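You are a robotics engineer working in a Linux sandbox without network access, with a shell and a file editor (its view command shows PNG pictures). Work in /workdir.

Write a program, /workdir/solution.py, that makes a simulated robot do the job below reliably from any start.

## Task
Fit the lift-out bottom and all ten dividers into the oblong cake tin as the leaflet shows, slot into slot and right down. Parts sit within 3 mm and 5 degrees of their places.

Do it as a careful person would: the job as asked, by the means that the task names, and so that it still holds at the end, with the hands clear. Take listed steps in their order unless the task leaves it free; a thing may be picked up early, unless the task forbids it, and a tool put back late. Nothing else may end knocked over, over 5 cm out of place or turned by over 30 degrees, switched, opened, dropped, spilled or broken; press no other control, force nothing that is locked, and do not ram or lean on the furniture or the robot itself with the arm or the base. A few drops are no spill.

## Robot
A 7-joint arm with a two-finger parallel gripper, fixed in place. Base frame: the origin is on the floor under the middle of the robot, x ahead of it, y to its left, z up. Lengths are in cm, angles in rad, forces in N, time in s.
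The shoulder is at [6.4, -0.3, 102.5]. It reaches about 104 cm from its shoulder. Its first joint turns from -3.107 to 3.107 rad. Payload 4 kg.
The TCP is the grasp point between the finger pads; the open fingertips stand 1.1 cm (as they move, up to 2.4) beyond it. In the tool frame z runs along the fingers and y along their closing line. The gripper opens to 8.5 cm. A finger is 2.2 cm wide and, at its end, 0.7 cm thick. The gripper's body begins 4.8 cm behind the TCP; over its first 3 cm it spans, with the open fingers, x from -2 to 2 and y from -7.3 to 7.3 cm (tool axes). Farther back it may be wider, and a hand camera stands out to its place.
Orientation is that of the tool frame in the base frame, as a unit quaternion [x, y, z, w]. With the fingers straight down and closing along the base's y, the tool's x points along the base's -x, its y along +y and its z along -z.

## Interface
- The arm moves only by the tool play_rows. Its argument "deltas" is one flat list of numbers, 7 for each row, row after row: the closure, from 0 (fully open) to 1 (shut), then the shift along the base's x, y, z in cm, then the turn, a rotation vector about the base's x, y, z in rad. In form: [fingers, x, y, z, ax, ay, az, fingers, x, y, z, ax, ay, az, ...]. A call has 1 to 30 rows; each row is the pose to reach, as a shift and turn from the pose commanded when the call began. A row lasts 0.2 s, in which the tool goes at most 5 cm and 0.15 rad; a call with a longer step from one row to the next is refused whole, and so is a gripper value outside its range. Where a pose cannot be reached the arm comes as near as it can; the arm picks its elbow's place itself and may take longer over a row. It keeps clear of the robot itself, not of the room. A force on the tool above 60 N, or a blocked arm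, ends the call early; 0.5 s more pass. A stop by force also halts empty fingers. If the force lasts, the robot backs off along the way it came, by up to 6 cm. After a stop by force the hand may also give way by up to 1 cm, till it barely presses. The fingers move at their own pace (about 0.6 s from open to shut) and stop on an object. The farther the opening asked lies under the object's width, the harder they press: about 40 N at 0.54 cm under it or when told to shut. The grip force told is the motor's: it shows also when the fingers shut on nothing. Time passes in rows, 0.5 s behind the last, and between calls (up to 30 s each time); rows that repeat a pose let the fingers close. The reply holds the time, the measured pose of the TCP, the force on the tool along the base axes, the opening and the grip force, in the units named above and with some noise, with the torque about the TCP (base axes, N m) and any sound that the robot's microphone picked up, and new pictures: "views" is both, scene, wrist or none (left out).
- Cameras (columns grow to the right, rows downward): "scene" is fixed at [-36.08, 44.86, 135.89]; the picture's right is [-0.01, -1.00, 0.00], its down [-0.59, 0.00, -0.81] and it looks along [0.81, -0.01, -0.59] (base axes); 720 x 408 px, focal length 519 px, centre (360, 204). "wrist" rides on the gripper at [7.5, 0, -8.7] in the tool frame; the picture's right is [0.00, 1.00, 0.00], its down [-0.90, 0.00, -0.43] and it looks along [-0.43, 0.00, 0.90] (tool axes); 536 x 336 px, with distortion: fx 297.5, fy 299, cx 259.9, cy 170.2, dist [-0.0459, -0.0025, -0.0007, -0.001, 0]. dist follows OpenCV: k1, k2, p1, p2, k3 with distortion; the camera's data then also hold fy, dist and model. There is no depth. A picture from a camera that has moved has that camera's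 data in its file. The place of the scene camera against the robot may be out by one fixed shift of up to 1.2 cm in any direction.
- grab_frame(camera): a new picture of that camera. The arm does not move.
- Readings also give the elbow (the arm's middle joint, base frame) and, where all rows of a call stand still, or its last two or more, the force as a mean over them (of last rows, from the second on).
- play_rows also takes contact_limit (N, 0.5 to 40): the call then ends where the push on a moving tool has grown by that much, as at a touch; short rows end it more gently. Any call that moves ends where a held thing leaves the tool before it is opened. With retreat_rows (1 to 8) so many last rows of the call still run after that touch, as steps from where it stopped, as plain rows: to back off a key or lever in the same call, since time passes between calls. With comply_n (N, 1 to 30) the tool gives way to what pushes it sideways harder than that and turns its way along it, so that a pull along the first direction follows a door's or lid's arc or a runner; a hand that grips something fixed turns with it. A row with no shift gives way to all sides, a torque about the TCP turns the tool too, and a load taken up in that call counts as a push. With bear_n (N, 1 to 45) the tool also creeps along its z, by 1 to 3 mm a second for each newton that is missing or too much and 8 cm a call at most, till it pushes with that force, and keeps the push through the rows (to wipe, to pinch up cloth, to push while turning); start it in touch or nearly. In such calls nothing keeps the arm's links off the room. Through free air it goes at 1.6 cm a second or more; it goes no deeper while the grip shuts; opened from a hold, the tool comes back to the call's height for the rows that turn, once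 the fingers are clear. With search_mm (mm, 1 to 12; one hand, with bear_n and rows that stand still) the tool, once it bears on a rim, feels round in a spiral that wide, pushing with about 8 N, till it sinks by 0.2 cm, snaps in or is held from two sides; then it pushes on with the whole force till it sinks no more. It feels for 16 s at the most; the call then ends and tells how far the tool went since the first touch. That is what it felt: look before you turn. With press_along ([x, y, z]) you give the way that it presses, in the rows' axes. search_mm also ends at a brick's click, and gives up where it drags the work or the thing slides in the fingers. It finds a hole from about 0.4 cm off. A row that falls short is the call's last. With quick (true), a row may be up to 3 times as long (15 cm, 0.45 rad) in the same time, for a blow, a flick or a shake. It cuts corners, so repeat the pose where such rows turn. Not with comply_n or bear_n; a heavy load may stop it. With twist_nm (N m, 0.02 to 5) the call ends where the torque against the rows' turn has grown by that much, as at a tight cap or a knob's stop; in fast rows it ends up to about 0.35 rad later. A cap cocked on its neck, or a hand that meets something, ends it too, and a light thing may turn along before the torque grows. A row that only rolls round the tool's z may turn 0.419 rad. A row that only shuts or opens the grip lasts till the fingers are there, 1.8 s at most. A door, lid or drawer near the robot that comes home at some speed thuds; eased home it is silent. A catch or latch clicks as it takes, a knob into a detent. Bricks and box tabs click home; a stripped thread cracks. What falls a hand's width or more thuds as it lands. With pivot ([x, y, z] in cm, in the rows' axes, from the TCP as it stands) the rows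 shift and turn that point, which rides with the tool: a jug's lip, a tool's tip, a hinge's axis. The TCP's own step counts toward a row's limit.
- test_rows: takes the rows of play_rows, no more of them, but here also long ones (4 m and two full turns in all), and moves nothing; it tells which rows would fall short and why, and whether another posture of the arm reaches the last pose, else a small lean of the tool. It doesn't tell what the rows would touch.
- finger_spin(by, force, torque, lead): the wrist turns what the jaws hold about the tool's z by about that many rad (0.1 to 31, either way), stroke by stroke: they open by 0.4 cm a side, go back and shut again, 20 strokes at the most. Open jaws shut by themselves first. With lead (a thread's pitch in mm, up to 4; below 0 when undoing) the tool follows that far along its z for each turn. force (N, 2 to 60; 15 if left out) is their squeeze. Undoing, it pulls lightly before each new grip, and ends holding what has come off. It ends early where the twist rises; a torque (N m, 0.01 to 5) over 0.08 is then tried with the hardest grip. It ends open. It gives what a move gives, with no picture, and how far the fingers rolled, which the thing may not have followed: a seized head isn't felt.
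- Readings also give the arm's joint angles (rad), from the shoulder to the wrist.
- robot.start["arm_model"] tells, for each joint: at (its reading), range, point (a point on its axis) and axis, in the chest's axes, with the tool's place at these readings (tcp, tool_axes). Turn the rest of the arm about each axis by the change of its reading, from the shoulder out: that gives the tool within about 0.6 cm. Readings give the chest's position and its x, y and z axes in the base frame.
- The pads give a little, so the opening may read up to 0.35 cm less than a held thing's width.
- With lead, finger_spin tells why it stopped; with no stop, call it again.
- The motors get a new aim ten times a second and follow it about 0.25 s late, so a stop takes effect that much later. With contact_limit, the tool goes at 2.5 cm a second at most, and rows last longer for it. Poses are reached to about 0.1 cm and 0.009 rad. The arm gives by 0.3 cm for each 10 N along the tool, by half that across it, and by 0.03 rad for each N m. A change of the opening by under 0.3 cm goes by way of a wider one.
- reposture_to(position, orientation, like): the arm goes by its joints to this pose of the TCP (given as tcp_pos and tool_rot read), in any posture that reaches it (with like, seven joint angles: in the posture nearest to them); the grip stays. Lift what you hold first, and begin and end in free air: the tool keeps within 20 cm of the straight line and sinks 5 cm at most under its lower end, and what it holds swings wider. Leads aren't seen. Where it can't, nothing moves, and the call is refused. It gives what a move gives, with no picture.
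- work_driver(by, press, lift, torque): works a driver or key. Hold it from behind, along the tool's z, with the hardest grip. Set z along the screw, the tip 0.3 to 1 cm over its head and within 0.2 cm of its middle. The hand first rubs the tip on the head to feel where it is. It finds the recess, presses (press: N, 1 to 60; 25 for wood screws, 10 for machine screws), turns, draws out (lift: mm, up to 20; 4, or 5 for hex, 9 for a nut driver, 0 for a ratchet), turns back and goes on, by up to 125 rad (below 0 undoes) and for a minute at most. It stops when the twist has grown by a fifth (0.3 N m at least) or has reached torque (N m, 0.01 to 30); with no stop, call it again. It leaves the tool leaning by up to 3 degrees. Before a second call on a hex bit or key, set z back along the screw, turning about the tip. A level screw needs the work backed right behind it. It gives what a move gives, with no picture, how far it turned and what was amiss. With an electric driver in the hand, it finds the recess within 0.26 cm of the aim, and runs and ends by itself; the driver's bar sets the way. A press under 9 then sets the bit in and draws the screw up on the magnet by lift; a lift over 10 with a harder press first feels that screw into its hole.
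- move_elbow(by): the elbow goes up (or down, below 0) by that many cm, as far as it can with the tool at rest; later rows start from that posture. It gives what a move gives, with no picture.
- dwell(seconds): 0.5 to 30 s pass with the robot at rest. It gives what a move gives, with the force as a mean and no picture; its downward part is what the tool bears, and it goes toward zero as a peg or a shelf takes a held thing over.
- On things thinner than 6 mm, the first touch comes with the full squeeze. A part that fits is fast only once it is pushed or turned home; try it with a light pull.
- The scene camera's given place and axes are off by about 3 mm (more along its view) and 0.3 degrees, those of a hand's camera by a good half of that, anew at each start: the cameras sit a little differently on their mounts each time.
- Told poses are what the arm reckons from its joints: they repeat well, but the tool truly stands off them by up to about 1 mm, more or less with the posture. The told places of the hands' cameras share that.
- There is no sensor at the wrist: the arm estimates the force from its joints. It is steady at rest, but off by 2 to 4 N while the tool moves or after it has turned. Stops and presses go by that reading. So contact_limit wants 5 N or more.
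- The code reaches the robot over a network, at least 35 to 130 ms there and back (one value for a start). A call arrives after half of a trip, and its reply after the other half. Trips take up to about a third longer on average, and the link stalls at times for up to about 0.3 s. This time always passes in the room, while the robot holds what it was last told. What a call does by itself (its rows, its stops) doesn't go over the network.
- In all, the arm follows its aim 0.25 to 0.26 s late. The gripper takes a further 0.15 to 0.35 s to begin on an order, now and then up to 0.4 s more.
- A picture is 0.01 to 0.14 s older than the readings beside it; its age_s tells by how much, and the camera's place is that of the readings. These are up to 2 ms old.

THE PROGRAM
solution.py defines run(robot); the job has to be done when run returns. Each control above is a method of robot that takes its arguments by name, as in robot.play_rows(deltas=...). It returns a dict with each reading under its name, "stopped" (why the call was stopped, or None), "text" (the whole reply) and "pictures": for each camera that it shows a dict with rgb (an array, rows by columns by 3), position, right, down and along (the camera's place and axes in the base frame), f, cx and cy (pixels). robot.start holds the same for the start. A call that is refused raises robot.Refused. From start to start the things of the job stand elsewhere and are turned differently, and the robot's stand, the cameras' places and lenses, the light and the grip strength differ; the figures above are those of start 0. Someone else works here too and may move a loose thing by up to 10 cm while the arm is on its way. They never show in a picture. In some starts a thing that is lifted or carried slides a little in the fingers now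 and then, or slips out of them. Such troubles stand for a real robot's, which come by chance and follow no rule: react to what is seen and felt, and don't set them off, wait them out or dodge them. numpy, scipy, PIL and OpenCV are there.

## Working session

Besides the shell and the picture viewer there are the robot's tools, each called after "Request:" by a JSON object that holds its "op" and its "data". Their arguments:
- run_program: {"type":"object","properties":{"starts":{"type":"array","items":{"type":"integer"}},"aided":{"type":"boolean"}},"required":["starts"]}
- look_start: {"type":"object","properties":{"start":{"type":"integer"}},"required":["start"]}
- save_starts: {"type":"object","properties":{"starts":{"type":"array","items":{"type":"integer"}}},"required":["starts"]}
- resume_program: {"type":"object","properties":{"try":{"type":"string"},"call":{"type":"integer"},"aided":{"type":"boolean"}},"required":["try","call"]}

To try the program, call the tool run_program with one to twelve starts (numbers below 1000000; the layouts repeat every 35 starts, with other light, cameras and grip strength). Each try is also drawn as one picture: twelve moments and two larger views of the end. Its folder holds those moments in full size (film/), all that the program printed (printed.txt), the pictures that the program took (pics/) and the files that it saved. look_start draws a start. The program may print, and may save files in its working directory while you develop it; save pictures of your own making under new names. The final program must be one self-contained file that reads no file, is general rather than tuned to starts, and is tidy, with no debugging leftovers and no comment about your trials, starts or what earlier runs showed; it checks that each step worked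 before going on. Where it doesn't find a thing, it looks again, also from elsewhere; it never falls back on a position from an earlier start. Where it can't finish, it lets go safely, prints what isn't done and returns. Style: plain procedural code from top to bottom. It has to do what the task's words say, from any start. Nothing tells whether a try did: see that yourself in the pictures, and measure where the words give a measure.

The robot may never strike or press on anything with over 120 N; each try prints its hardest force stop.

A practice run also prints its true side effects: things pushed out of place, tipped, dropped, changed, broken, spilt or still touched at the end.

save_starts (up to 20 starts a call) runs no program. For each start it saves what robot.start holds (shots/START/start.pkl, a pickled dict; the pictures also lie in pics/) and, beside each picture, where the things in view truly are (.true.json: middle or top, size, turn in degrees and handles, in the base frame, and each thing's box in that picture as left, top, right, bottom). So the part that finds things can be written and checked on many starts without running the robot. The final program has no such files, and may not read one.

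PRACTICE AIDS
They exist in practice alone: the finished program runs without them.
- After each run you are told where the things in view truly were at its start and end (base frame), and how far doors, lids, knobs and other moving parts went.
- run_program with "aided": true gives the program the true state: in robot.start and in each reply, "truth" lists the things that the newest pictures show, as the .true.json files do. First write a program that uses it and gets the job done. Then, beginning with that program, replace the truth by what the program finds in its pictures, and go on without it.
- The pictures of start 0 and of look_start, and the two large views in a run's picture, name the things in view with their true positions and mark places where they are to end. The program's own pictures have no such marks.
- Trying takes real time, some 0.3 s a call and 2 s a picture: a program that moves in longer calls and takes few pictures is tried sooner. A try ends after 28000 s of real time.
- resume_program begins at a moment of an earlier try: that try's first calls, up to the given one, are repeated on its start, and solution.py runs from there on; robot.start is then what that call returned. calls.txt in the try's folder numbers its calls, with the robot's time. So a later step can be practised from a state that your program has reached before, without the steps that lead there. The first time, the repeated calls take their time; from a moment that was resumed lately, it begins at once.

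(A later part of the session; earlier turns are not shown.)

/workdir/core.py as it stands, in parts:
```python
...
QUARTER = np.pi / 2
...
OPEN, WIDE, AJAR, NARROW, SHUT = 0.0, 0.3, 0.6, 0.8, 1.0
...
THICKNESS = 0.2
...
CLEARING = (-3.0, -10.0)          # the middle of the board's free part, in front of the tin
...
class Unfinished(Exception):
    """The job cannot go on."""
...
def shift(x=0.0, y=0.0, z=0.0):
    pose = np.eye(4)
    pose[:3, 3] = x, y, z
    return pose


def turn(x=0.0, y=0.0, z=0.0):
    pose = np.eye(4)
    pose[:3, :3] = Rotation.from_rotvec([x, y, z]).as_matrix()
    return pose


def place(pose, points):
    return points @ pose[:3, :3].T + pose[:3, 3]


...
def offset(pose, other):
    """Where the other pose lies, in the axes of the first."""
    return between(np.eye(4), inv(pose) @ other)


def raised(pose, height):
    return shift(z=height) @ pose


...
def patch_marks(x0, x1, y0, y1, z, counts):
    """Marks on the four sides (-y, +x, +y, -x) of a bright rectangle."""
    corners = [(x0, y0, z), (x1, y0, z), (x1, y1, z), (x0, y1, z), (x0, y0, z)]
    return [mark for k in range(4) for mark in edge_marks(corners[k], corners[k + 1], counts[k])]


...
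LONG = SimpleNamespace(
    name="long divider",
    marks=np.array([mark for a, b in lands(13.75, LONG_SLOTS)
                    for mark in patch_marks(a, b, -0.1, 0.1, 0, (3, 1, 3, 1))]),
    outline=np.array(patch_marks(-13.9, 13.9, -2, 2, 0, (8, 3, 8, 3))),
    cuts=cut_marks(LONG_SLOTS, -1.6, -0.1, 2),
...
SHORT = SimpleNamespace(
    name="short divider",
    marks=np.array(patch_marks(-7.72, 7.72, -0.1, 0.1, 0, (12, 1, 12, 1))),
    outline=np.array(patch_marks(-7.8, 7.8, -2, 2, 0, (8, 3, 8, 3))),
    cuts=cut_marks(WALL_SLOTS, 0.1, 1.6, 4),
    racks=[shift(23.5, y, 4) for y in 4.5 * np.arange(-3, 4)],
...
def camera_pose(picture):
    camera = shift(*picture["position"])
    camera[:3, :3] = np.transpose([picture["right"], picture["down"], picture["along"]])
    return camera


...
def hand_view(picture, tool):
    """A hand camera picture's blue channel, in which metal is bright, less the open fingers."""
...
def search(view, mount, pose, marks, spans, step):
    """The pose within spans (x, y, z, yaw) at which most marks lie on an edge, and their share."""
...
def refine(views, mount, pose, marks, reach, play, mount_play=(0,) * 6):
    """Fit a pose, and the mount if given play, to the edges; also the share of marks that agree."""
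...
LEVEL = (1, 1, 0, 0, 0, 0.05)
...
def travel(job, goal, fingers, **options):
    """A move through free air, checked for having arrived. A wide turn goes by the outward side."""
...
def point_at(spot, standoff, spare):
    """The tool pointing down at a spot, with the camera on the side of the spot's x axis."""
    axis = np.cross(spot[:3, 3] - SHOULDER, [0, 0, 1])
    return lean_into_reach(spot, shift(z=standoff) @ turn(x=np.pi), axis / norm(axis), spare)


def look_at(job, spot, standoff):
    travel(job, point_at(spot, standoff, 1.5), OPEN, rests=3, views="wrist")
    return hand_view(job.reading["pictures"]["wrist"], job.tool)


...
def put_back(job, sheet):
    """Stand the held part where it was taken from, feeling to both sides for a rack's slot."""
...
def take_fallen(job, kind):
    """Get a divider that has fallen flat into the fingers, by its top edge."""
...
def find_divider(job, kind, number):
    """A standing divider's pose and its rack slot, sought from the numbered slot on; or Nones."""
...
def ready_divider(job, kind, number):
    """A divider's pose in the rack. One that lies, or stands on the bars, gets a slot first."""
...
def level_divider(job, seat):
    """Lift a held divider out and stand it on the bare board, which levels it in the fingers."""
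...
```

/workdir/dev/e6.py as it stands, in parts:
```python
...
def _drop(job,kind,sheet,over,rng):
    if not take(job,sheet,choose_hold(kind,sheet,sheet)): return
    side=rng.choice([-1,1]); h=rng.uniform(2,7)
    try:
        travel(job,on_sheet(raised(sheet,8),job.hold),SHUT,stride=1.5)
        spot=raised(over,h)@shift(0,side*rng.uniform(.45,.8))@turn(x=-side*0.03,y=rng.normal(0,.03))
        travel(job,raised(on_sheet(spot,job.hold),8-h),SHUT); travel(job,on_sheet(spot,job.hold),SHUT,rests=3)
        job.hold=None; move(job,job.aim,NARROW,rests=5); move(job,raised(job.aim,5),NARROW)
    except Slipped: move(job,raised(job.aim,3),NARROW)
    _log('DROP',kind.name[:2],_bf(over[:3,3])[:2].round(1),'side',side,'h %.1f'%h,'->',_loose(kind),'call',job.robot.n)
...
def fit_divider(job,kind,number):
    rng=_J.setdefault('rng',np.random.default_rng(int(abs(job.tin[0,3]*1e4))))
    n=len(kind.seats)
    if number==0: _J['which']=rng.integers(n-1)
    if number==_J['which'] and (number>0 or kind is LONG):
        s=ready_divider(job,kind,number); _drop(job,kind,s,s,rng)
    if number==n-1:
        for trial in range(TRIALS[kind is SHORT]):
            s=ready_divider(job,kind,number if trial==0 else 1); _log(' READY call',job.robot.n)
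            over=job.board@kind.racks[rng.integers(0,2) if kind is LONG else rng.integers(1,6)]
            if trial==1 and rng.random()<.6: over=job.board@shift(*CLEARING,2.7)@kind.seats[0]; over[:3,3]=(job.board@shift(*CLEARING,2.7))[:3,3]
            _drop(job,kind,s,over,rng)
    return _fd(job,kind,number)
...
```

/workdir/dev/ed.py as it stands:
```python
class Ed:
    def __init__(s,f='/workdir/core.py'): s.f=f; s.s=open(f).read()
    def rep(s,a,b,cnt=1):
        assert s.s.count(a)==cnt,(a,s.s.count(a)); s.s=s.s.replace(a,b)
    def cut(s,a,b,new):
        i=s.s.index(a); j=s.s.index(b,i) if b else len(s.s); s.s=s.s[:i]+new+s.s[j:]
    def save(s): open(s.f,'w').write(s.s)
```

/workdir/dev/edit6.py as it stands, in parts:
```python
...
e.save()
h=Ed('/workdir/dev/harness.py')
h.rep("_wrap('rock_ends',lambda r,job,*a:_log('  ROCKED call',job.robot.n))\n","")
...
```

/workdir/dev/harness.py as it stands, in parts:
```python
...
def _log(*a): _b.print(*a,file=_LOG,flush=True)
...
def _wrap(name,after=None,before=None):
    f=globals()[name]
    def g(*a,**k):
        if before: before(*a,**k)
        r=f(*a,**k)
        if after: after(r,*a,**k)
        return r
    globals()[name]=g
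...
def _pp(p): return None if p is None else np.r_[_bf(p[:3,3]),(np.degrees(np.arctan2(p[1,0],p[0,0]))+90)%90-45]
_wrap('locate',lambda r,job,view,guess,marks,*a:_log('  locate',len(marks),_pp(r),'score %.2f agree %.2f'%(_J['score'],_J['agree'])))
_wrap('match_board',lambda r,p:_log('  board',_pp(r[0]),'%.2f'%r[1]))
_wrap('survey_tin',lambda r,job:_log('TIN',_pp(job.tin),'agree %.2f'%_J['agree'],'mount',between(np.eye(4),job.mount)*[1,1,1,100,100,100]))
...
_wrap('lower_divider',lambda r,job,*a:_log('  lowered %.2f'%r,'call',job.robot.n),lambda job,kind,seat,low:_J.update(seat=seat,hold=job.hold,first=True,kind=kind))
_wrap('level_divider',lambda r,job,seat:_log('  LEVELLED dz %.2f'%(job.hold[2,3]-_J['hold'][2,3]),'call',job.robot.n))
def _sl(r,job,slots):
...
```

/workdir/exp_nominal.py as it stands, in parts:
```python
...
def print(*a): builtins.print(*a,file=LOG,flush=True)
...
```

```bash
cd /workdir; grep -h -A1 "^SLIP" runs/0*_start*/log.txt | grep -E "SLIP" | cut -c1-110; echo; grep -E "DROP|LIES|READY|FALLEN|GRIP|SCOOP|GIVEUP|SLIP|AFTER|PUTBACK|lowered|sight|press" runs/040_start10/log.txt | sed 's/array//g' | cut -c1-170 | head -60
```

```text
SLIP call 117 t 239.6 since grip 3.2 tcp [25.34 -8.91 86.71] stopped in row 5: the held thing left the tool; t
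SLIP call 202 t 429.0 since grip 1.2 tcp [25.30 13.57 80.70] None
SLIP call 211 t 444.5 since grip 2.8 tcp [25.30 13.55 86.65] None
SLIP call 19 t 53.4 since grip 2.8 tcp [ 10.84 -10.07  87.26] stopped in row 10: the held thing left the tool;
SLIP call 33 t 98.8 since grip 6.8 tcp [10.92  7.79 87.79] stopped in row 17: the held thing left the tool; th
SLIP call 109 t 260.2 since grip 1.5 tcp [-25.62   0.06  80.58] None
SLIP call 91 t 197.4 since grip 19.2 tcp [ -2.54 -10.05  87.63] None
SLIP call 122 t 258.5 since grip 2.0 tcp [-25.60   0.15  85.78] stopped in row 7: the held thing left the tool
SLIP call 72 t 154.5 since grip 3.7 tcp [-25.60   0.10  87.58] None
SLIP call 190 t 377.9 since grip 173.8 tcp [-25.47  -0.06  83.32] None

  press 0.17 call 6
  bottom lowered True call 28
  sight tin [ 0.06 -0.00] bottom [0.04 0.02] hold [-0.13  0.13] b 0.06
  lowered 0.13 call 47
  press 0.01 call 52
DROP lo [-25.50  -0.20] side 1 h 2.5 -> [(([-29.93,  -0.00,  76.20]), 0, 6), (([-27.67,  -0.14,  75.70]), 0, 90)] call 64
  PUTBACK call 88
  sight tin [0.05 0.00] bottom [0.06 0.05] hold [-0.00  0.00] b 0.08
  lowered 0.16 call 103
  press 2.10 call 108
  sight tin [0.05 0.00] bottom [0.08 0.01] hold [-0.00  0.00] b 0.06
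  lowered 2.01 call 122
  sight tin [0.03 0.00] bottom [0.06 0.03] hold [-0.00  0.00] b 0.05
  lowered 1.26 call 134
  sight tin [0.06 0.00] bottom [ 0.09 -0.02] hold [-0.00 -0.00] b 0.04
  lowered 1.74 call 146
  sight tin [ 0.04 -0.00] bottom [ 0.06 -0.04] hold [0.00 0.00] b 0.04
  lowered 1.74 call 158
  sight tin [ 0.02 -0.00] bottom [ 0.04 -0.02] hold [-0.00  0.00] b 0.04
  lowered 1.80 call 170
  sight tin [0.06 0.00] bottom [ 0.07 -0.03] hold [-0.00  0.00] b 0.03
  lowered 0.92 call 182
  PUTBACK call 204
 LIES [(([-28.80,  -0.43,  77.80]), 0, 0), (([-27.67,  -0.14,  75.70]), 0, 90)] call 212
   FALLEN [-27.43  -0.35] 180 [0.56, 1.0, 0.38, 0.76] true [(([-28.80,  -0.43,  77.80]), 0, 0), (([-27.67,  -0.14,  75.70]), 0, 90)] call 217
   GRIP 4.0 True op 4.0 z 2.09
   GIVEUP [0.64, 0.4, 0.24, 0.66, 0.22, 0.26, 0.27, 0.32] call 233
```

```bash
cd /workdir; for s in 0 13 22 6 12; do echo == $s; grep -E "DROP|FALLEN|GRIP|SCOOP|GIVEUP|SLIP|AFTER" runs/040_start$s/log.txt | sed 's/array//g; s/  */ /g' | cut -c1-130; done
```

```text
== 0
DROP lo [-21.50 0.00] side 1 h 3.2 -> [(([-25.73, -0.05, 76.20]), 0, 6), (([-23.54, 0.16, 75.70]), 0, 90)] call 44
 FALLEN [-23.66 0.01] 180 [0.98, 0.4, 0.95] true [(([-23.54, 0.16, 75.70]), 0, 90)] call 102
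 GRIP 4.0 True op 3.98 z 2.00
 FALLEN [-27.26 -3.99] 0 [0.96, 0.94, 0.38] true [(([-27.14, -3.87, 75.70]), 0, 90)] call 116
 SCOOP True
DROP lo [-21.50 0.00] side 1 h 6.5 -> [(([-21.98, 0.16, 77.60]), 0, 0)] call 148
DROP lo [ -3.10 -10.00] side -1 h 6.6 -> [] call 177
 GIVEUP [0.33, 0.62, 0.22, 0.24, 0.32, 0.42] call 190
== 13
DROP lo [-21.40 0.10] side 1 h 3.8 -> [(([-21.85, -0.03, 77.60]), 0, 0)] call 40
DROP lo [-25.60 0.10] side -1 h 5.2 -> [(([-23.05, 0.32, 75.70]), 0, 90)] call 108
 FALLEN [-23.03 0.36] 0 [0.99, 0.95, 0.4] true [(([-23.05, 0.32, 75.70]), 0, 90)] call 120
 GRIP 4.0 True op 3.96 z 1.97
 FALLEN [-27.02 -3.65] 0 [0.97, 0.93, 0.39] true [(([-27.01, -3.78, 75.70]), 0, 90)] call 132
 SCOOP True
DROP lo [-3.00 -9.90] side 1 h 2.3 -> [] call 154
 GIVEUP [0.33, 0.64, 0.24, 0.26, 0.33, 0.41] call 167
== 22
DROP lo [-21.50 0.10] side 1 h 6.5 -> [(([-22.03, 0.07, 77.60]), 0, 0)] call 39
DROP lo [-25.60 -0.00] side 1 h 4.0 -> [(([-28.11, 0.07, 75.70]), 0, 90)] call 99
 FALLEN [-28.22 0.22] 180 [0.97, 0.4, 0.95] true [(([-28.11, 0.07, 75.70]), 0, 90)] call 111
 GRIP 4.0 True op 3.96 z 2.07
 FALLEN [-27.00 -3.50] 1 [0.97, 0.93, 0.39] true [(([-27.05, -3.54, 75.70]), 1, 90)] call 125
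 SCOOP True
 FALLEN [-23.14 0.28] 0 [1.0, 0.95, 0.4] true [(([-23.02, 0.21, 75.70]), 0, 90)] call 163
 GRIP 4.0 True op 3.96 z 2.07
 FALLEN [-27.04 -3.78] -0 [0.96, 0.94, 0.4] true [(([-26.98, -3.89, 75.70]), 0, 90)] call 175
 SCOOP True
SLIP call 190 t 377.9 since grip 173.8 tcp [-25.47 -0.06 83.32] None
 AFTER [('lo', ([-25.43, -0.36, 77.60]), -135.0, 0)]
DROP lo [-3.00 -9.90] side 1 h 4.0 -> [] call 203
 GIVEUP [0.37, 0.65, 0.22, 0.26, 0.33, 0.41] call 216
== 6
DROP lo [-25.50 -0.10] side 1 h 5.7 -> [(([-29.89, -0.00, 76.20]), 0, 5), (([-27.70, 0.07, 75.70]), 0, 90)] call 61
 FALLEN [-27.65 0.04] 180 [0.97, 0.4, 0.95] true [(([-27.70, 0.07, 75.70]), 0, 90)] call 149
 GRIP 4.0 True op 3.95 z 1.99
 FALLEN [-26.72 -3.99] 0 [0.94, 0.91, 0.38] true [(([-26.85, -3.89, 75.70]), 0, 90)] call 163
 SCOOP True
DROP lo [-21.20 -0.20] side -1 h 5.0 -> [(([-19.42, 0.42, 75.70]), 0, 95)] call 197
 FALLEN [-19.26 0.21] 1 [0.89, 0.95, 0.44] true [(([-19.42, 0.42, 75.70]), 0, 95)] call 209
 GRIP 4.0 True op 3.95 z 1.98
 FALLEN [-26.67 -3.91] 0 [0.99, 0.93, 0.39] true [(([-26.78, -3.68, 75.70]), 1, 90)] call 221
 SCOOP True
 FALLEN [-22.85 0.07] -0 [0.96, 0.95, 0.39] true [(([-22.96, 0.14, 75.70]), 0, 90)] call 257
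 GRIP 4.0 True op 3.95 z 2.00
 FALLEN [-26.72 -4.11] 0 [0.96, 0.93, 0.39] true [(([-26.78, -3.96, 75.70]), 0, 90)] call 269
 SCOOP True
DROP lo [ -2.80 -10.10] side 1 h 4.0 -> [] call 301
 GIVEUP [0.38, 0.65, 0.23, 0.26, 0.32, 0.45] call 314
== 12
DROP lo [-21.40 -0.20] side -1 h 2.1 -> [(([-20.67, 0.11, 77.60]), 0, 0)] call 39
DROP lo [-21.40 -0.10] side -1 h 2.7 -> [(([-19.54, -0.03, 75.70]), 1, 95)] call 98
 FALLEN [-19.54 -0.10] 1 [0.91, 0.94, 0.42] true [(([-19.54, -0.03, 75.70]), 1, 95)] call 110
 GRIP 4.0 True op 3.95 z 1.99
 FALLEN [-27.05 -3.98] 0 [0.97, 0.93, 0.38] true [(([-27.03, -3.71, 75.70]), 0, 90)] call 122
 SCOOP True
DROP lo [-21.40 -0.10] side 1 h 4.7 -> [(([-21.94, -0.03, 77.60]), 0, 0)] call 145
DROP sh [23.50 8.90] side -1 h 3.8 -> [(([23.60, 8.31, 77.60]), 0, 0)] call 264
DROP sh [23.50 4.40] side -1 h 2.2 -> [(([23.67, 1.88, 75.70]), 0, 90)] call 299
 FALLEN [23.60 1.79] 0 [0.41, 1.0, 1.0, 0.48] true [(([23.67, 1.88, 75.70]), 0, 90)] call 320
 GRIP 4.0 True op 3.95 z 2.20
 FALLEN [23.61 -2.85] 1 [0.42, 1.0, 1.0, 0.48] true [(([23.67, -2.79, 75.70]), 1, 90)] call 333
 SCOOP True
DROP sh [23.50 -0.10] side 1 h 3.3 -> [(([23.31, 0.53, 77.60]), 0, 0)] call 356
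DROP sh [23.50 -0.10] side -1 h 3.9 -> [(([23.46, -0.60, 77.60]), 0, 0)] call 385
```

```bash
cd /workdir; grep -E "locate (12|64|[0-9]{2,3}) |take|lowered|LEVEL|press|DROP|PUTBACK" runs/040_start10/log.txt | grep -vE "locate (14|24) " | sed 's/array//g' | cut -c1-150 | sed -n 8,60p
```

```text
  take [-21.31  -0.17  78.27   0.04] [-0.05  0.03  0.00] call 38 ff 14.1
  locate 12 [-10.88  11.99  86.30  -0.54] score 0.96 agree 1.00
  lowered 0.13 call 47
  press 0.01 call 52
  locate 48 [-2.81  8.17 80.37 -0.47] score 0.96 agree 0.87
  locate 64 [-25.49  -0.17  78.27   0.03] score 0.82 agree 0.98
  take [-25.49  -0.17  78.27   0.03] [0.02 0.02 0.00] call 57 ff 14.2
DROP lo [-25.50  -0.20] side 1 h 2.5 -> [(([-29.93,  -0.00,  76.20]), 0, 6), (([-27.67,  -0.14,  75.70]), 0, 90)] call 64
  locate 64 None score 0.29 agree 0.34
  locate 64 None score 0.28 agree 0.40
  locate 64 [-30.03  -0.15  78.27  -0.01] score 0.82 agree 1.00
  take [-30.03  -0.15  78.27  -0.01] [-0.04  0.02  0.00] call 71 ff 14.5
  PUTBACK call 88
  locate 64 None score 0.30 agree 0.34
  locate 64 None score 0.30 agree 0.34
  locate 64 [-29.13  -1.51  78.27  -0.05] score 0.53 agree 0.71
  take [-29.13  -1.51  78.27  -0.05] [ 0.03 -0.00 -0.00] call 94 ff 14.2
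  locate 12 None score 0.51 agree 0.50
  lowered 0.16 call 103
  press 2.10 call 108
  locate 48 [-2.86  8.21 80.37 -0.66] score 0.97 agree 0.94
  take [-2.86  8.21 80.87 -0.66] [0.01 0.07 0.00] call 112 ff 14.3
  locate 12 None score 0.56 agree 0.33
  lowered 2.01 call 122
  LEVELLED dz 0.43 call 127
  locate 12 None score 0.51 agree 0.50
  lowered 1.26 call 134
  LEVELLED dz -0.70 call 139
  locate 12 None score 0.51 agree 0.50
  lowered 1.74 call 146
  LEVELLED dz -0.16 call 151
  locate 12 None score 0.51 agree 0.50
  lowered 1.74 call 158
  LEVELLED dz 0.10 call 163
  locate 12 None score 0.51 agree 0.50
  lowered 1.80 call 170
  LEVELLED dz -0.09 call 175
  locate 12 None score 0.51 agree 0.50
  lowered 0.92 call 182
  LEVELLED dz 0.01 call 187
  PUTBACK call 204
  locate 64 None score 0.31 agree 0.34
  locate 64 None score 0.30 agree 0.34
  locate 64 None score 0.30 agree 0.34
  locate 64 None score 0.40 agree 0.56
  locate 64 None score 0.07 agree 0.10
  locate 64 None score 0.06 agree 0.07
```

```bash
cd /workdir; ls runs/040_start12 runs/040_start12/pics | head -20; ls runs/040_start12/pics | wc -l; f=$(ls runs/040_start12/pics/*wrist*.json | sed -n 10p); echo $f; cat $f | head -c 900; echo; sed -n 1,12p runs/040_start12/calls.txt | cut -c1-200; grep -nE "DROP" runs/0{33,37,40}_start*/log.txt | grep "77.6" | sed 's/array//g; s/  */ /g' | cut -c1-150
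```

```text
runs/040_start12:
calls.txt
film
film.png
flat_107.pkl
flat_108.pkl
flat_119.pkl
flat_120.pkl
flat_316.pkl
flat_317.pkl
flat_318.pkl
flat_329.pkl
flat_330.pkl
flat_331.pkl
log.txt
pics
printed.txt
solution.py

runs/040_start12/pics:
264
runs/040_start12/pics/039_wrist.json
{"position": [56.82, 58.09, 102.67], "right": [0.7052, -0.709, -0.006], "down": [-0.6579, -0.6576, 0.367], "along": [-0.2642, -0.2548, -0.9302], "f": 297.5, "cx": 259.9, "cy": 170.2, "fy": 299.0, "dist": [-0.0459, -0.0025, -0.0007, -0.001, 0], "model": "radial", "age_s": 0.03}
1 10.0 s reposture_to
2 11.4 s play_rows
3 13.8 s play_rows
4 16.1 s play_rows
5 21.4 s play_rows
6 23.2 s play_rows
7 26.8 s play_rows
8 30.5 s play_rows
9 34.1 s play_rows
10 37.8 s play_rows
11 40.9 s play_rows
12 42.8 s play_rows
runs/037_start10/log.txt:50:DROP lo [-21.30 -0.20] side -1 h 5.0 -> [(([-20.81, 0.35, 77.60]), 0, 0)] call 41
runs/037_start13/log.txt:82:DROP lo [-25.60 0.10] side -1 h 6.3 -> [(([-25.17, -0.10, 77.60]), 0, 0)] call 64
runs/037_start6/log.txt:87:DROP lo [-25.60 -0.10] side -1 h 5.6 -> [(([-25.15, -0.07, 77.60]), 0, 0)] call 69
runs/040_start0/log.txt:187:DROP lo [-21.50 0.00] side 1 h 6.5 -> [(([-21.98, 0.16, 77.60]), 0, 0)] call 148
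runs/040_start12/log.txt:48:DROP lo [-21.40 -0.20] side -1 h 2.1 -> [(([-20.67, 0.11, 77.60]), 0, 0)] call 39
runs/040_start12/log.txt:185:DROP lo [-21.40 -0.10] side 1 h 4.7 -> [(([-21.94, -0.03, 77.60]), 0, 0)] call 145
runs/040_start12/log.txt:346:DROP sh [23.50 8.90] side -1 h 3.8 -> [(([23.60, 8.31, 77.60]), 0, 0)] call 264
runs/040_start12/log.txt:464:DROP sh [23.50 -0.10] side 1 h 3.3 -> [(([23.31, 0.53, 77.60]), 0, 0)] call 356
runs/040_start12/log.txt:506:DROP sh [23.50 -0.10] side -1 h 3.9 -> [(([23.46, -0.60, 77.60]), 0, 0)] call 385
runs/040_start13/log.txt:49:DROP lo [-21.40 0.10] side 1 h 3.8 -> [(([-21.85, -0.03, 77.60]), 0, 0)] call 40
runs/040_start22/log.txt:48:DROP lo [-21.50 0.10] side 1 h 6.5 -> [(([-22.03, 0.07, 77.60]), 0, 0)] call 39
```

```bash
cd /workdir; cat > dev/hev.py <<'E'
import sys,glob,json,re; sys.path.insert(0,'/workdir')
from core import *
from PIL import Image
B=turn(z=-np.pi/4)
def load(f):
    p=json.load(open(f)); p['rgb']=np.array(Image.open(f[:-4]+'png').convert('RGB')); return p
def cases():
  for d in sorted(glob.glob('runs/040_start*')+glob.glob('runs/037_start*')+glob.glob('runs/020_start[1-5]')+glob.glob('runs/020_start30')):
    log=open(d+'/log.txt').read().split('\n'); U0,V0=map(float,log[0].split()[1:])
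    board=B@shift(U0,V0,74.2); call=0; high=False
    for i,l in enumerate(log):
        m=re.match(r'\s+\. (\d+) ',l)
        if m: call=int(m[1])
        if l.startswith('DROP') or 'AFTER' in l: high='77.6' in l
        m=re.match(r'  locate (64|26) \[ *([-0-9.]+) +([-0-9.]+)',l)
        if m:
            kind=LONG if m[1]=='64' else SHORT
            u,v=float(m[2]),float(m[3])
            slot=board@min(kind.racks,key=lambda r:abs(r[0,3]-u)+abs(r[1,3]-v))
            yield d,call,kind,slot,high; high=False
if __name__=='__main__':
  for d,call,kind,slot,high in cases():
    fs=sorted(glob.glob(d+'/pics/*_wrist.json'))
    want=point_at(slot@shift(y=2),14,1.5)@shift(7.5,0,-8.7)
    fs=[f for f in fs if norm(np.array(json.load(open(f))['position'])-want[:3,3])<1]
    if not fs: continue
    print(d[5:],call,kind.name[:2],high,[f[-14:-11] for f in fs])
E
python3 dev/hev.py | head -30; ls runs/040_start12/pics | head -12 | tr '\n' ' '; grep -n "wrist\|views" runs/040_start12/calls.txt | head
```

```text
020_start1 30 lo False ['042']
020_start1 49 lo False ['067']
020_start1 69 lo False ['092']
020_start1 88 sh False ['116']
020_start1 103 sh False ['134']
020_start1 118 sh False ['151']
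020_start1 135 sh False ['171']
020_start1 150 sh False ['188']
020_start1 165 sh False ['204']
020_start1 180 sh False ['221']
020_start2 29 lo False ['039']
020_start2 49 lo False ['065']
020_start2 69 lo False ['090']
020_start2 88 sh False ['114']
020_start2 103 sh False ['132']
020_start2 120 sh False ['151']
020_start2 137 sh False ['171']
020_start2 152 sh False ['188']
020_start2 166 sh False ['203']
020_start2 180 sh False ['219']
020_start3 29 lo False ['040']
020_start3 49 lo False ['065']
020_start3 68 lo False ['089']
020_start3 89 sh False ['115']
020_start3 103 sh False ['132']
020_start3 118 sh False ['149']
020_start3 133 sh False ['166']
020_start3 148 sh False ['183']
020_start3 164 sh False ['201']
020_start3 179 sh False ['218']
000_scene.json 000_scene.png 000_wrist.json 000_wrist.png 003_wrist.json 003_wrist.png 004_wrist.json 004_wrist.png 010_wrist.json 010_wrist.png 012_wrist.json 012_wrist.png Exception ignored on flushing sys.stdout:
BrokenPipeError: [Errno 32] Broken pipe
```

```bash
cd /workdir; cat > dev/hev.py <<'E'
import sys,glob,json,re; sys.path.insert(0,'/workdir')
from core import *
from PIL import Image
B=turn(z=-np.pi/4)
def load(f):
    p=json.load(open(f)); p['rgb']=np.array(Image.open(f[:-4]+'png').convert('RGB')); return p
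def cases(ds):
  for d in ds:
    U0,V0=map(float,open(d+'/log.txt').readline().split()[1:]); board=B@shift(U0,V0,74.2)
    wants=[(k,board@r,(point_at(board@r@shift(y=a),14,1.5)@shift(7.5,0,-8.7))) for k in (LONG,SHORT) for r in k.racks for a in (2,-2)]
    for f in sorted(glob.glob(d+'/pics/*_wrist.json')):
        j=json.load(open(f)); 
        k,slot,w=min(wants,key=lambda w:norm(w[2][:3,3]-j['position']))
        if norm(w[:3,3]-j['position'])<.6 and np.dot(j['right'],w[:3,1])>.98: yield f,k,slot
if __name__=='__main__':
  ds=sorted(glob.glob('runs/040_start*')+glob.glob('runs/037_start*')+glob.glob('runs/020_start[1-5]')+glob.glob('runs/020_start30'))
  SM=np.array(patch_marks(-7.72,7.72,-.1,.1,0,(12,3,12,3)))
  res={'l':[], 's':[]}
  for f,k,slot in cases(ds):
    p=load(f); view=hand_view(p,camera_pose(p)); out=[]
    marks=k.marks if k is LONG else SM
    for h in (0,1.4):
        rough,_=search(view,np.eye(4),raised(slot,h),marks,(0,1.2,0,.03),.1)
        pose,sc=search(view,np.eye(4),rough,marks,(3,.2,0,.01),.1)
        pose,_,ag=refine([view],np.eye(4),pose,marks,.25,LEVEL)
        out+=[sc,ag,*offset(slot,pose)[:2]]
    if max(out[0],out[4])<.45: continue
    res[k.name[0]].append(out[0]-out[4])
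    if out[0]-out[4]<.07: print(f[5:-11],k.name[:2],np.round(out,2))
  for k in res: print(k,np.sort(np.round(res[k],2)))
E
python3 dev/hev.py
```

```text
020_start2/pics/151 sh [ 0.95  0.9   0.   -0.06  0.89  0.9   0.48  0.07]
020_start2/pics/171 sh [ 0.95  0.9   0.   -0.05  0.88  0.9   0.46  0.08]
020_start2/pics/188 sh [ 0.98  0.9   0.01 -0.07  0.94  1.    0.55  0.06]
020_start3/pics/201 sh [ 1.    1.   -0.05 -0.02  0.93  0.93  0.3   0.04]
020_start4/pics/206 sh [ 0.99  1.    0.25 -0.03  0.93  0.97  0.52 -0.04]
037_start10/pics/056 lo [ 0.62  0.79 -0.14 -0.86  0.78  0.98  0.33 -0.69]
037_start12/pics/796 lo [ 0.61  0.83  2.11 -0.94  0.73  1.    2.58 -0.79]
037_start13/pics/085 lo [ 0.68  0.76 -0.39 -0.6   0.79  1.    0.12 -0.44]
037_start6/pics/091 lo [ 0.65  0.77 -0.68 -0.62  0.81  1.   -0.16 -0.47]
040_start10/pics/116 lo [ 0.55  0.72 -0.58 -0.67  0.73  0.96 -0.15 -0.52]
040_start12/pics/055 lo [ 0.63  0.79 -0.33 -0.84  0.82  1.    0.15 -0.68]
040_start12/pics/179 lo [ 0.66  0.76 -0.69  0.4   0.81  0.98  0.02  0.49]
040_start12/pics/307 sh [ 0.91  0.9   0.42 -0.76  0.99  1.    0.3  -0.82]
040_start12/pics/348 sh [0.48 0.56 1.72 0.07 0.45 0.43 0.55 0.18]
040_start12/pics/349 sh [ 0.47  0.43  0.63 -0.34  0.46  0.4   0.58 -0.45]
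040_start12/pics/406 sh [0.9  0.9  0.63 0.3  1.   1.   0.02 0.4 ]
040_start12/pics/440 sh [ 0.91  0.9  -0.78 -0.81  0.98  1.    0.16 -0.64]
040_start13/pics/055 lo [ 0.7   0.82 -0.31  0.33  0.78  0.98  0.16  0.43]
040_start22/pics/227 lo [ 0.73  0.82 -0.61 -0.04  0.71  0.83 -0.24  0.09]
040_start6/pics/110 lo [ 0.47  0.52 -1.9  -0.1   0.72  0.98 -0.29 -0.53]
040_start6/pics/221 lo [ 0.64  0.75 -0.91 -0.69  0.82  1.   -0.19 -0.53]
040_start6/pics/332 lo [ 0.66  0.8  -0.92 -0.57  0.82  1.   -0.42 -0.42]
l [-0.25 -0.19 -0.18 -0.18 -0.16 -0.16 -0.16 -0.14 -0.13 -0.11 -0.09  0.02
  0.12  0.13  0.14  0.14  0.14  0.14  0.15  0.15  0.15  0.16  0.16  0.16
  0.16  0.17  0.17  0.17  0.17  0.17  0.18  0.18  0.18  0.18  0.18  0.19
  0.19  0.19  0.19  0.19  0.19  0.19  0.19  0.2   0.2   0.2   0.2   0.2
  0.21  0.21  0.21  0.21  0.21  0.21  0.21  0.21  0.21  0.21  0.22  0.22
  0.22  0.22  0.22  0.22  0.22  0.22  0.22  0.22  0.22  0.22  0.22  0.22
  0.22  0.22  0.22  0.22  0.22  0.22  0.23  0.23  0.23  0.23  0.23  0.23
  0.23  0.23  0.23  0.24  0.25]
s [-0.1  -0.09 -0.08  0.01  0.03  0.04  0.06  0.07  0.07  0.07  0.07  0.07
  0.07  0.08  0.08  0.08  0.08  0.08  0.09  0.09  0.09  0.09  0.09  0.09
  0.09  0.09  0.09  0.09  0.09  0.09  0.1   0.1   0.1   0.1   0.1   0.1
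  0.1   0.1   0.1   0.1   0.1   0.1   0.1   0.1   0.11  0.11  0.12  0.13
  0.13  0.13  0.13  0.14  0.14  0.15  0.16  0.16  0.16  0.18]
```

```bash
cd /workdir; for n in 64 26; do cat runs/0{17,18,20,29}_start*/log.txt | grep "locate $n \[" | awk '{print $(NF-2)}' | sort | uniq -c | head -8 | tr '\n' ';'; echo;  cat runs/0{17,18,20,29}_start*/log.txt | grep "locate $n \[" | awk '{print $(NF)}' | sort | uniq -c | head -8 | tr '\n' ';'; echo; cat runs/0*_start*/log.txt | grep "locate $n None" | awk '{print $(NF-2),$NF}' | sort -r | head -8 | tr '\n' ';'; echo; done
cat > dev/hev2.py <<'E'
from hev import *
ds=sorted(glob.glob('runs/020_start*')+glob.glob('runs/018_start*'))
SM=np.array(patch_marks(-7.72,7.72,-.1,.1,0,(12,3,12,3)))
R=[]
for f,k,slot in cases(ds):
    if k is LONG: continue
    p=load(f); view=hand_view(p,camera_pose(p)); out=[]
    for marks,h in ((k.marks,0),(SM,0),(k.marks,1.4),(SM,1.4)):
        rough,_=search(view,np.eye(4),raised(slot,h),marks,(0,1.2,0,.03),.1)
        pose,sc=search(view,np.eye(4),rough,marks,(3,.2,0,.01),.1)
        pose,_,ag=refine([view],np.eye(4),pose,marks,.25,LEVEL)
        out+=[sc,offset(slot,pose)[0]]
    if out[0]>.6: R.append(out)
R=np.array(R); print(len(R)); d=R[:,1]-R[:,3]; print('dx',d.mean(),d.std(),abs(d).max(), R[:,1].std(),R[:,3].std())
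print(np.sort(R[:,0]-R[:,4])[:8].round(2),np.sort(R[:,2]-R[:,6])[:8].round(2),np.sort(R[:,2])[:5])
E
PYTHONPATH=dev python3 dev/hev2.py
```

```text
      1 0.71;      2 0.72;      2 0.74;      3 0.76;      1 0.77;      9 0.78;     10 0.79;     19 0.80;
      2 0.77;      1 0.79;      1 0.81;      1 0.83;      1 0.85;      2 0.87;      4 0.89;      1 0.91;
0.40 0.68;0.40 0.56;0.31 0.40;0.31 0.40;0.31 0.40;0.31 0.40;0.31 0.40;0.31 0.40;
      1 0.92;      1 0.93;      2 0.94;      1 0.95;      5 0.96;      4 0.97;      7 0.98;     16 0.99;
      2 0.73;      2 0.77;      1 0.81;      2 0.85;      4 0.88;      2 0.92;      8 0.96;    150 1.00;
0.48 0.52;0.47 0.46;0.46 0.46;0.45 0.52;0.40 0.48;0.40 0.40;0.39 0.40;0.37 0.38;Traceback (most recent call last):
  File "/workdir/dev/hev2.py", line 1, in <module>
    from hev import *
  File "/workdir/dev/hev.py", line 2, in <module>
    from core import *
  File "/workdir/core.py", line 14, in <module>
    import cv2
ModuleNotFoundError: No module named 'cv2'
```

```bash
cd /workdir; python3 dev/hev2.py
```

```text
171
dx 0.00600699011753747 0.027569528424941068 0.22218455784690505 0.18989373874439194 0.1934227490511853
[-0.04 -0.03 -0.02 -0.01 -0.01 -0.    0.    0.01] [0.01 0.02 0.02 0.03 0.04 0.04 0.04 0.04] [0.89284539 0.89870858 0.92339504 0.92512977 0.93110156]
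```

```bash
cd /workdir; cat > dev/edit14.py <<'E'
from ed import Ed
e=Ed()
e.cut('def find_divider','def choose_hold','''def find_divider(job, kind, number):
    """A standing divider's pose and its place, sought from the numbered rack slot on; or Nones.

    It may stand in its slot or, if it clearly looks so, beside it on the rack's bars.
    """
    for spot in kind.racks[number:] + kind.racks[:number] + [kind.rest]:
        home = job.board @ spot
        for aside in (2.0, -2.0):
            view = look_at(job, home @ shift(y=aside), 14)
            fits = []
            for sheet, doubt in ((home, 0), (raised(home, BAR_HEIGHT), 0.04)):
                for spans in ((0, 1.2, 0, 0.03), (3.0, 0.2, 0, 0.01)):
                    sheet, score = search(view, job.mount, sheet, kind.marks, spans, 0.1)
                fits.append((sheet, score - doubt))
            sheet, score = max(fits, key=lambda fit: fit[1])
            sheet, _, agree = refine([view], job.mount, sheet, kind.marks, 0.25, LEVEL)
            if score > 0.6 and agree > 0.6:
                return sheet, home
    return None, None


''')
e.cut('def ready_divider','def sight_long','''def ready_divider(job, kind, number):
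    """A standing divider's pose and its place. If none stands, a fallen one is stood in the rack."""
    for _ in range(4):
        sheet, home = find_divider(job, kind, number)
        if sheet is not None:
            return sheet, home
        print(f"No {kind.name} stands in the rack; a fallen one is sought.")
        number = 1
        with contextlib.suppress(Slipped):
            take_fallen(job, kind)
            travel(job, raised(job.aim, 5), SHUT, stride=1.0)
            put_back(job, job.board @ kind.racks[number])
    raise Unfinished(f"a {kind.name} could not be stood in its rack")


''')
e.rep('''"""A standing divider's pose and its place. If none stands, a fallen one is stood in the rack."""''','''"""A standing divider's pose and its place. If none stands, a fallen one is stood up first."""''')
e.rep('sheet = home = ready_divider(job, kind, number)','sheet, home = ready_divider(job, kind, number)')
e.rep('patch_marks(-7.72, 7.72, -0.1, 0.1, 0, (12, 1, 12, 1))','patch_marks(-7.72, 7.72, -0.1, 0.1, 0, (12, 3, 12, 3))')
e.rep('DIVIDER_UNDER_WALL = 1.6\n','DIVIDER_UNDER_WALL = 1.6\nBAR_HEIGHT = 1.4\n')
e.rep('''    bed=shift(-27.0, -3.7, 1.6) @ turn(z=QUARTER),
''','''    rest=shift(*CLEARING, 4) @ turn(z=2 * QUARTER),
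    bed=shift(-27.0, -3.7, BAR_HEIGHT + THICKNESS) @ turn(z=QUARTER),
''')
e.rep('''    bed=shift(23.5, -2.8, 1.6),
''','''    rest=shift(*CLEARING, 4) @ turn(z=QUARTER),
    bed=shift(23.5, -2.8, BAR_HEIGHT + THICKNESS),
''')
e.cut('# Racks are poses on the board','LONG = ','''# Racks, the rest and the bed are poses on the board, seats poses on the bottom. A divider
# is lowered through stages of (height over its seat, shift away from its low end, pitch).
# On the rest it is stood to be levelled. A fallen one is laid on the bed: across the rack's
# bars, with its foot just before a slot.
''')
e.rep('def level_divider(job, seat):','def level_divider(job, kind, seat):')
e.rep('spot = job.board @ shift(*CLEARING, 4) @ turn(z=offset(job.board, seat)[5])','spot = job.board @ kind.rest')
e.rep('level_divider(job, seat)\n','level_divider(job, kind, seat)\n')
e.rep('spots = kind.racks[::2] + [shift(*CLEARING, 4) @ turn(z=yaw) for yaw in (QUARTER, 0)]\n    for spot in spots:','for spot in kind.racks[::2] + [kind.rest, kind.rest @ turn(z=-QUARTER)]:')
e.save()
E
(cd dev; python3 edit14.py); awk 'length>100{print FILENAME": "FNR}' core.py; sed -n '/^def find_fallen/,/^def lay/p' core.py
```

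```text
def find_fallen(job, kind):
    """The pose of a divider that lies on its rack or the board, taken at the height of the bars."""
    for spot in kind.racks[::2] + [kind.rest, kind.rest @ turn(z=-QUARTER)]:
        guess = job.board @ spot @ shift(z=-3.1)
        view = look_at(job, guess @ shift(5), 22)
        rough, score = search(view, job.mount, guess, kind.outline, (6, 7, 0.8, 0.8), 0.4)
        if score < 0.6:
            continue
        view = look_at(job, rough @ shift(5), 18)
        fits = [search(view, job.mount, rough @ turn(z=yaw), np.r_[kind.outline, kind.cuts],
                       (1.6, 0.6, 0.8, 0.05), 0.12) for yaw in (0, np.pi)]
        flat, score = max(fits, key=lambda fit: fit[1])
        if score > 0.5:
            return raised(flat, offset(flat, job.board @ kind.bed)[2])
    raise Unfinished(f"no {kind.name} was found on the board")


def lay_on_bed(job, flat, bed):
```

```bash
cd /workdir; sed -i 's/for spot in kind.racks\[::2\] + \[kind.rest, kind.rest @ turn(z=-QUARTER)\]:/for spot in kind.racks[::2] + [kind.rest]:/' core.py
python3 - <<'E'
s=open('dev/harness.py').read()
s=s.replace("_wrap('level_divider',lambda r,job,seat:","_wrap('level_divider',lambda r,job,kind,seat:")
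s=s.replace("_wrap('match_board'","_wrap('find_divider',lambda r,job,kind,n:_log('  found',kind.name[:2],_pp(r[0]),'HIGH' if r[0] is not None and r[0][2,3]-r[1][2,3]>1 else '','agree %.2f'%_J['agree']))\n_wrap('match_board'")
open('dev/harness.py','w').write(s)
s=open('dev/e6.py').read()
s=s.replace("s=ready_divider(job,kind,number);","s=ready_divider(job,kind,number)[0];").replace("else 1); _log","else 1)[0]; _log")
s=s.replace("if trial==1 and rng.random()<.6: over=job.board@shift(*CLEARING,2.7)@kind.seats[0]; over[:3,3]=(job.board@shift(*CLEARING,2.7))[:3,3]","if trial==1 and rng.random()<.6: over=raised(job.board@kind.rest,-1.3)")
s=s.replace("turn(x=-side*0.03,","turn(x=-side*(0.03 if rng.random()<.5 else 0.09),")
open('dev/e6.py','w').write(s)
E
cat core.py dev/harness.py dev/e6.py > solution.py; python3 -c "import solution"
```

```text
(no output)
```

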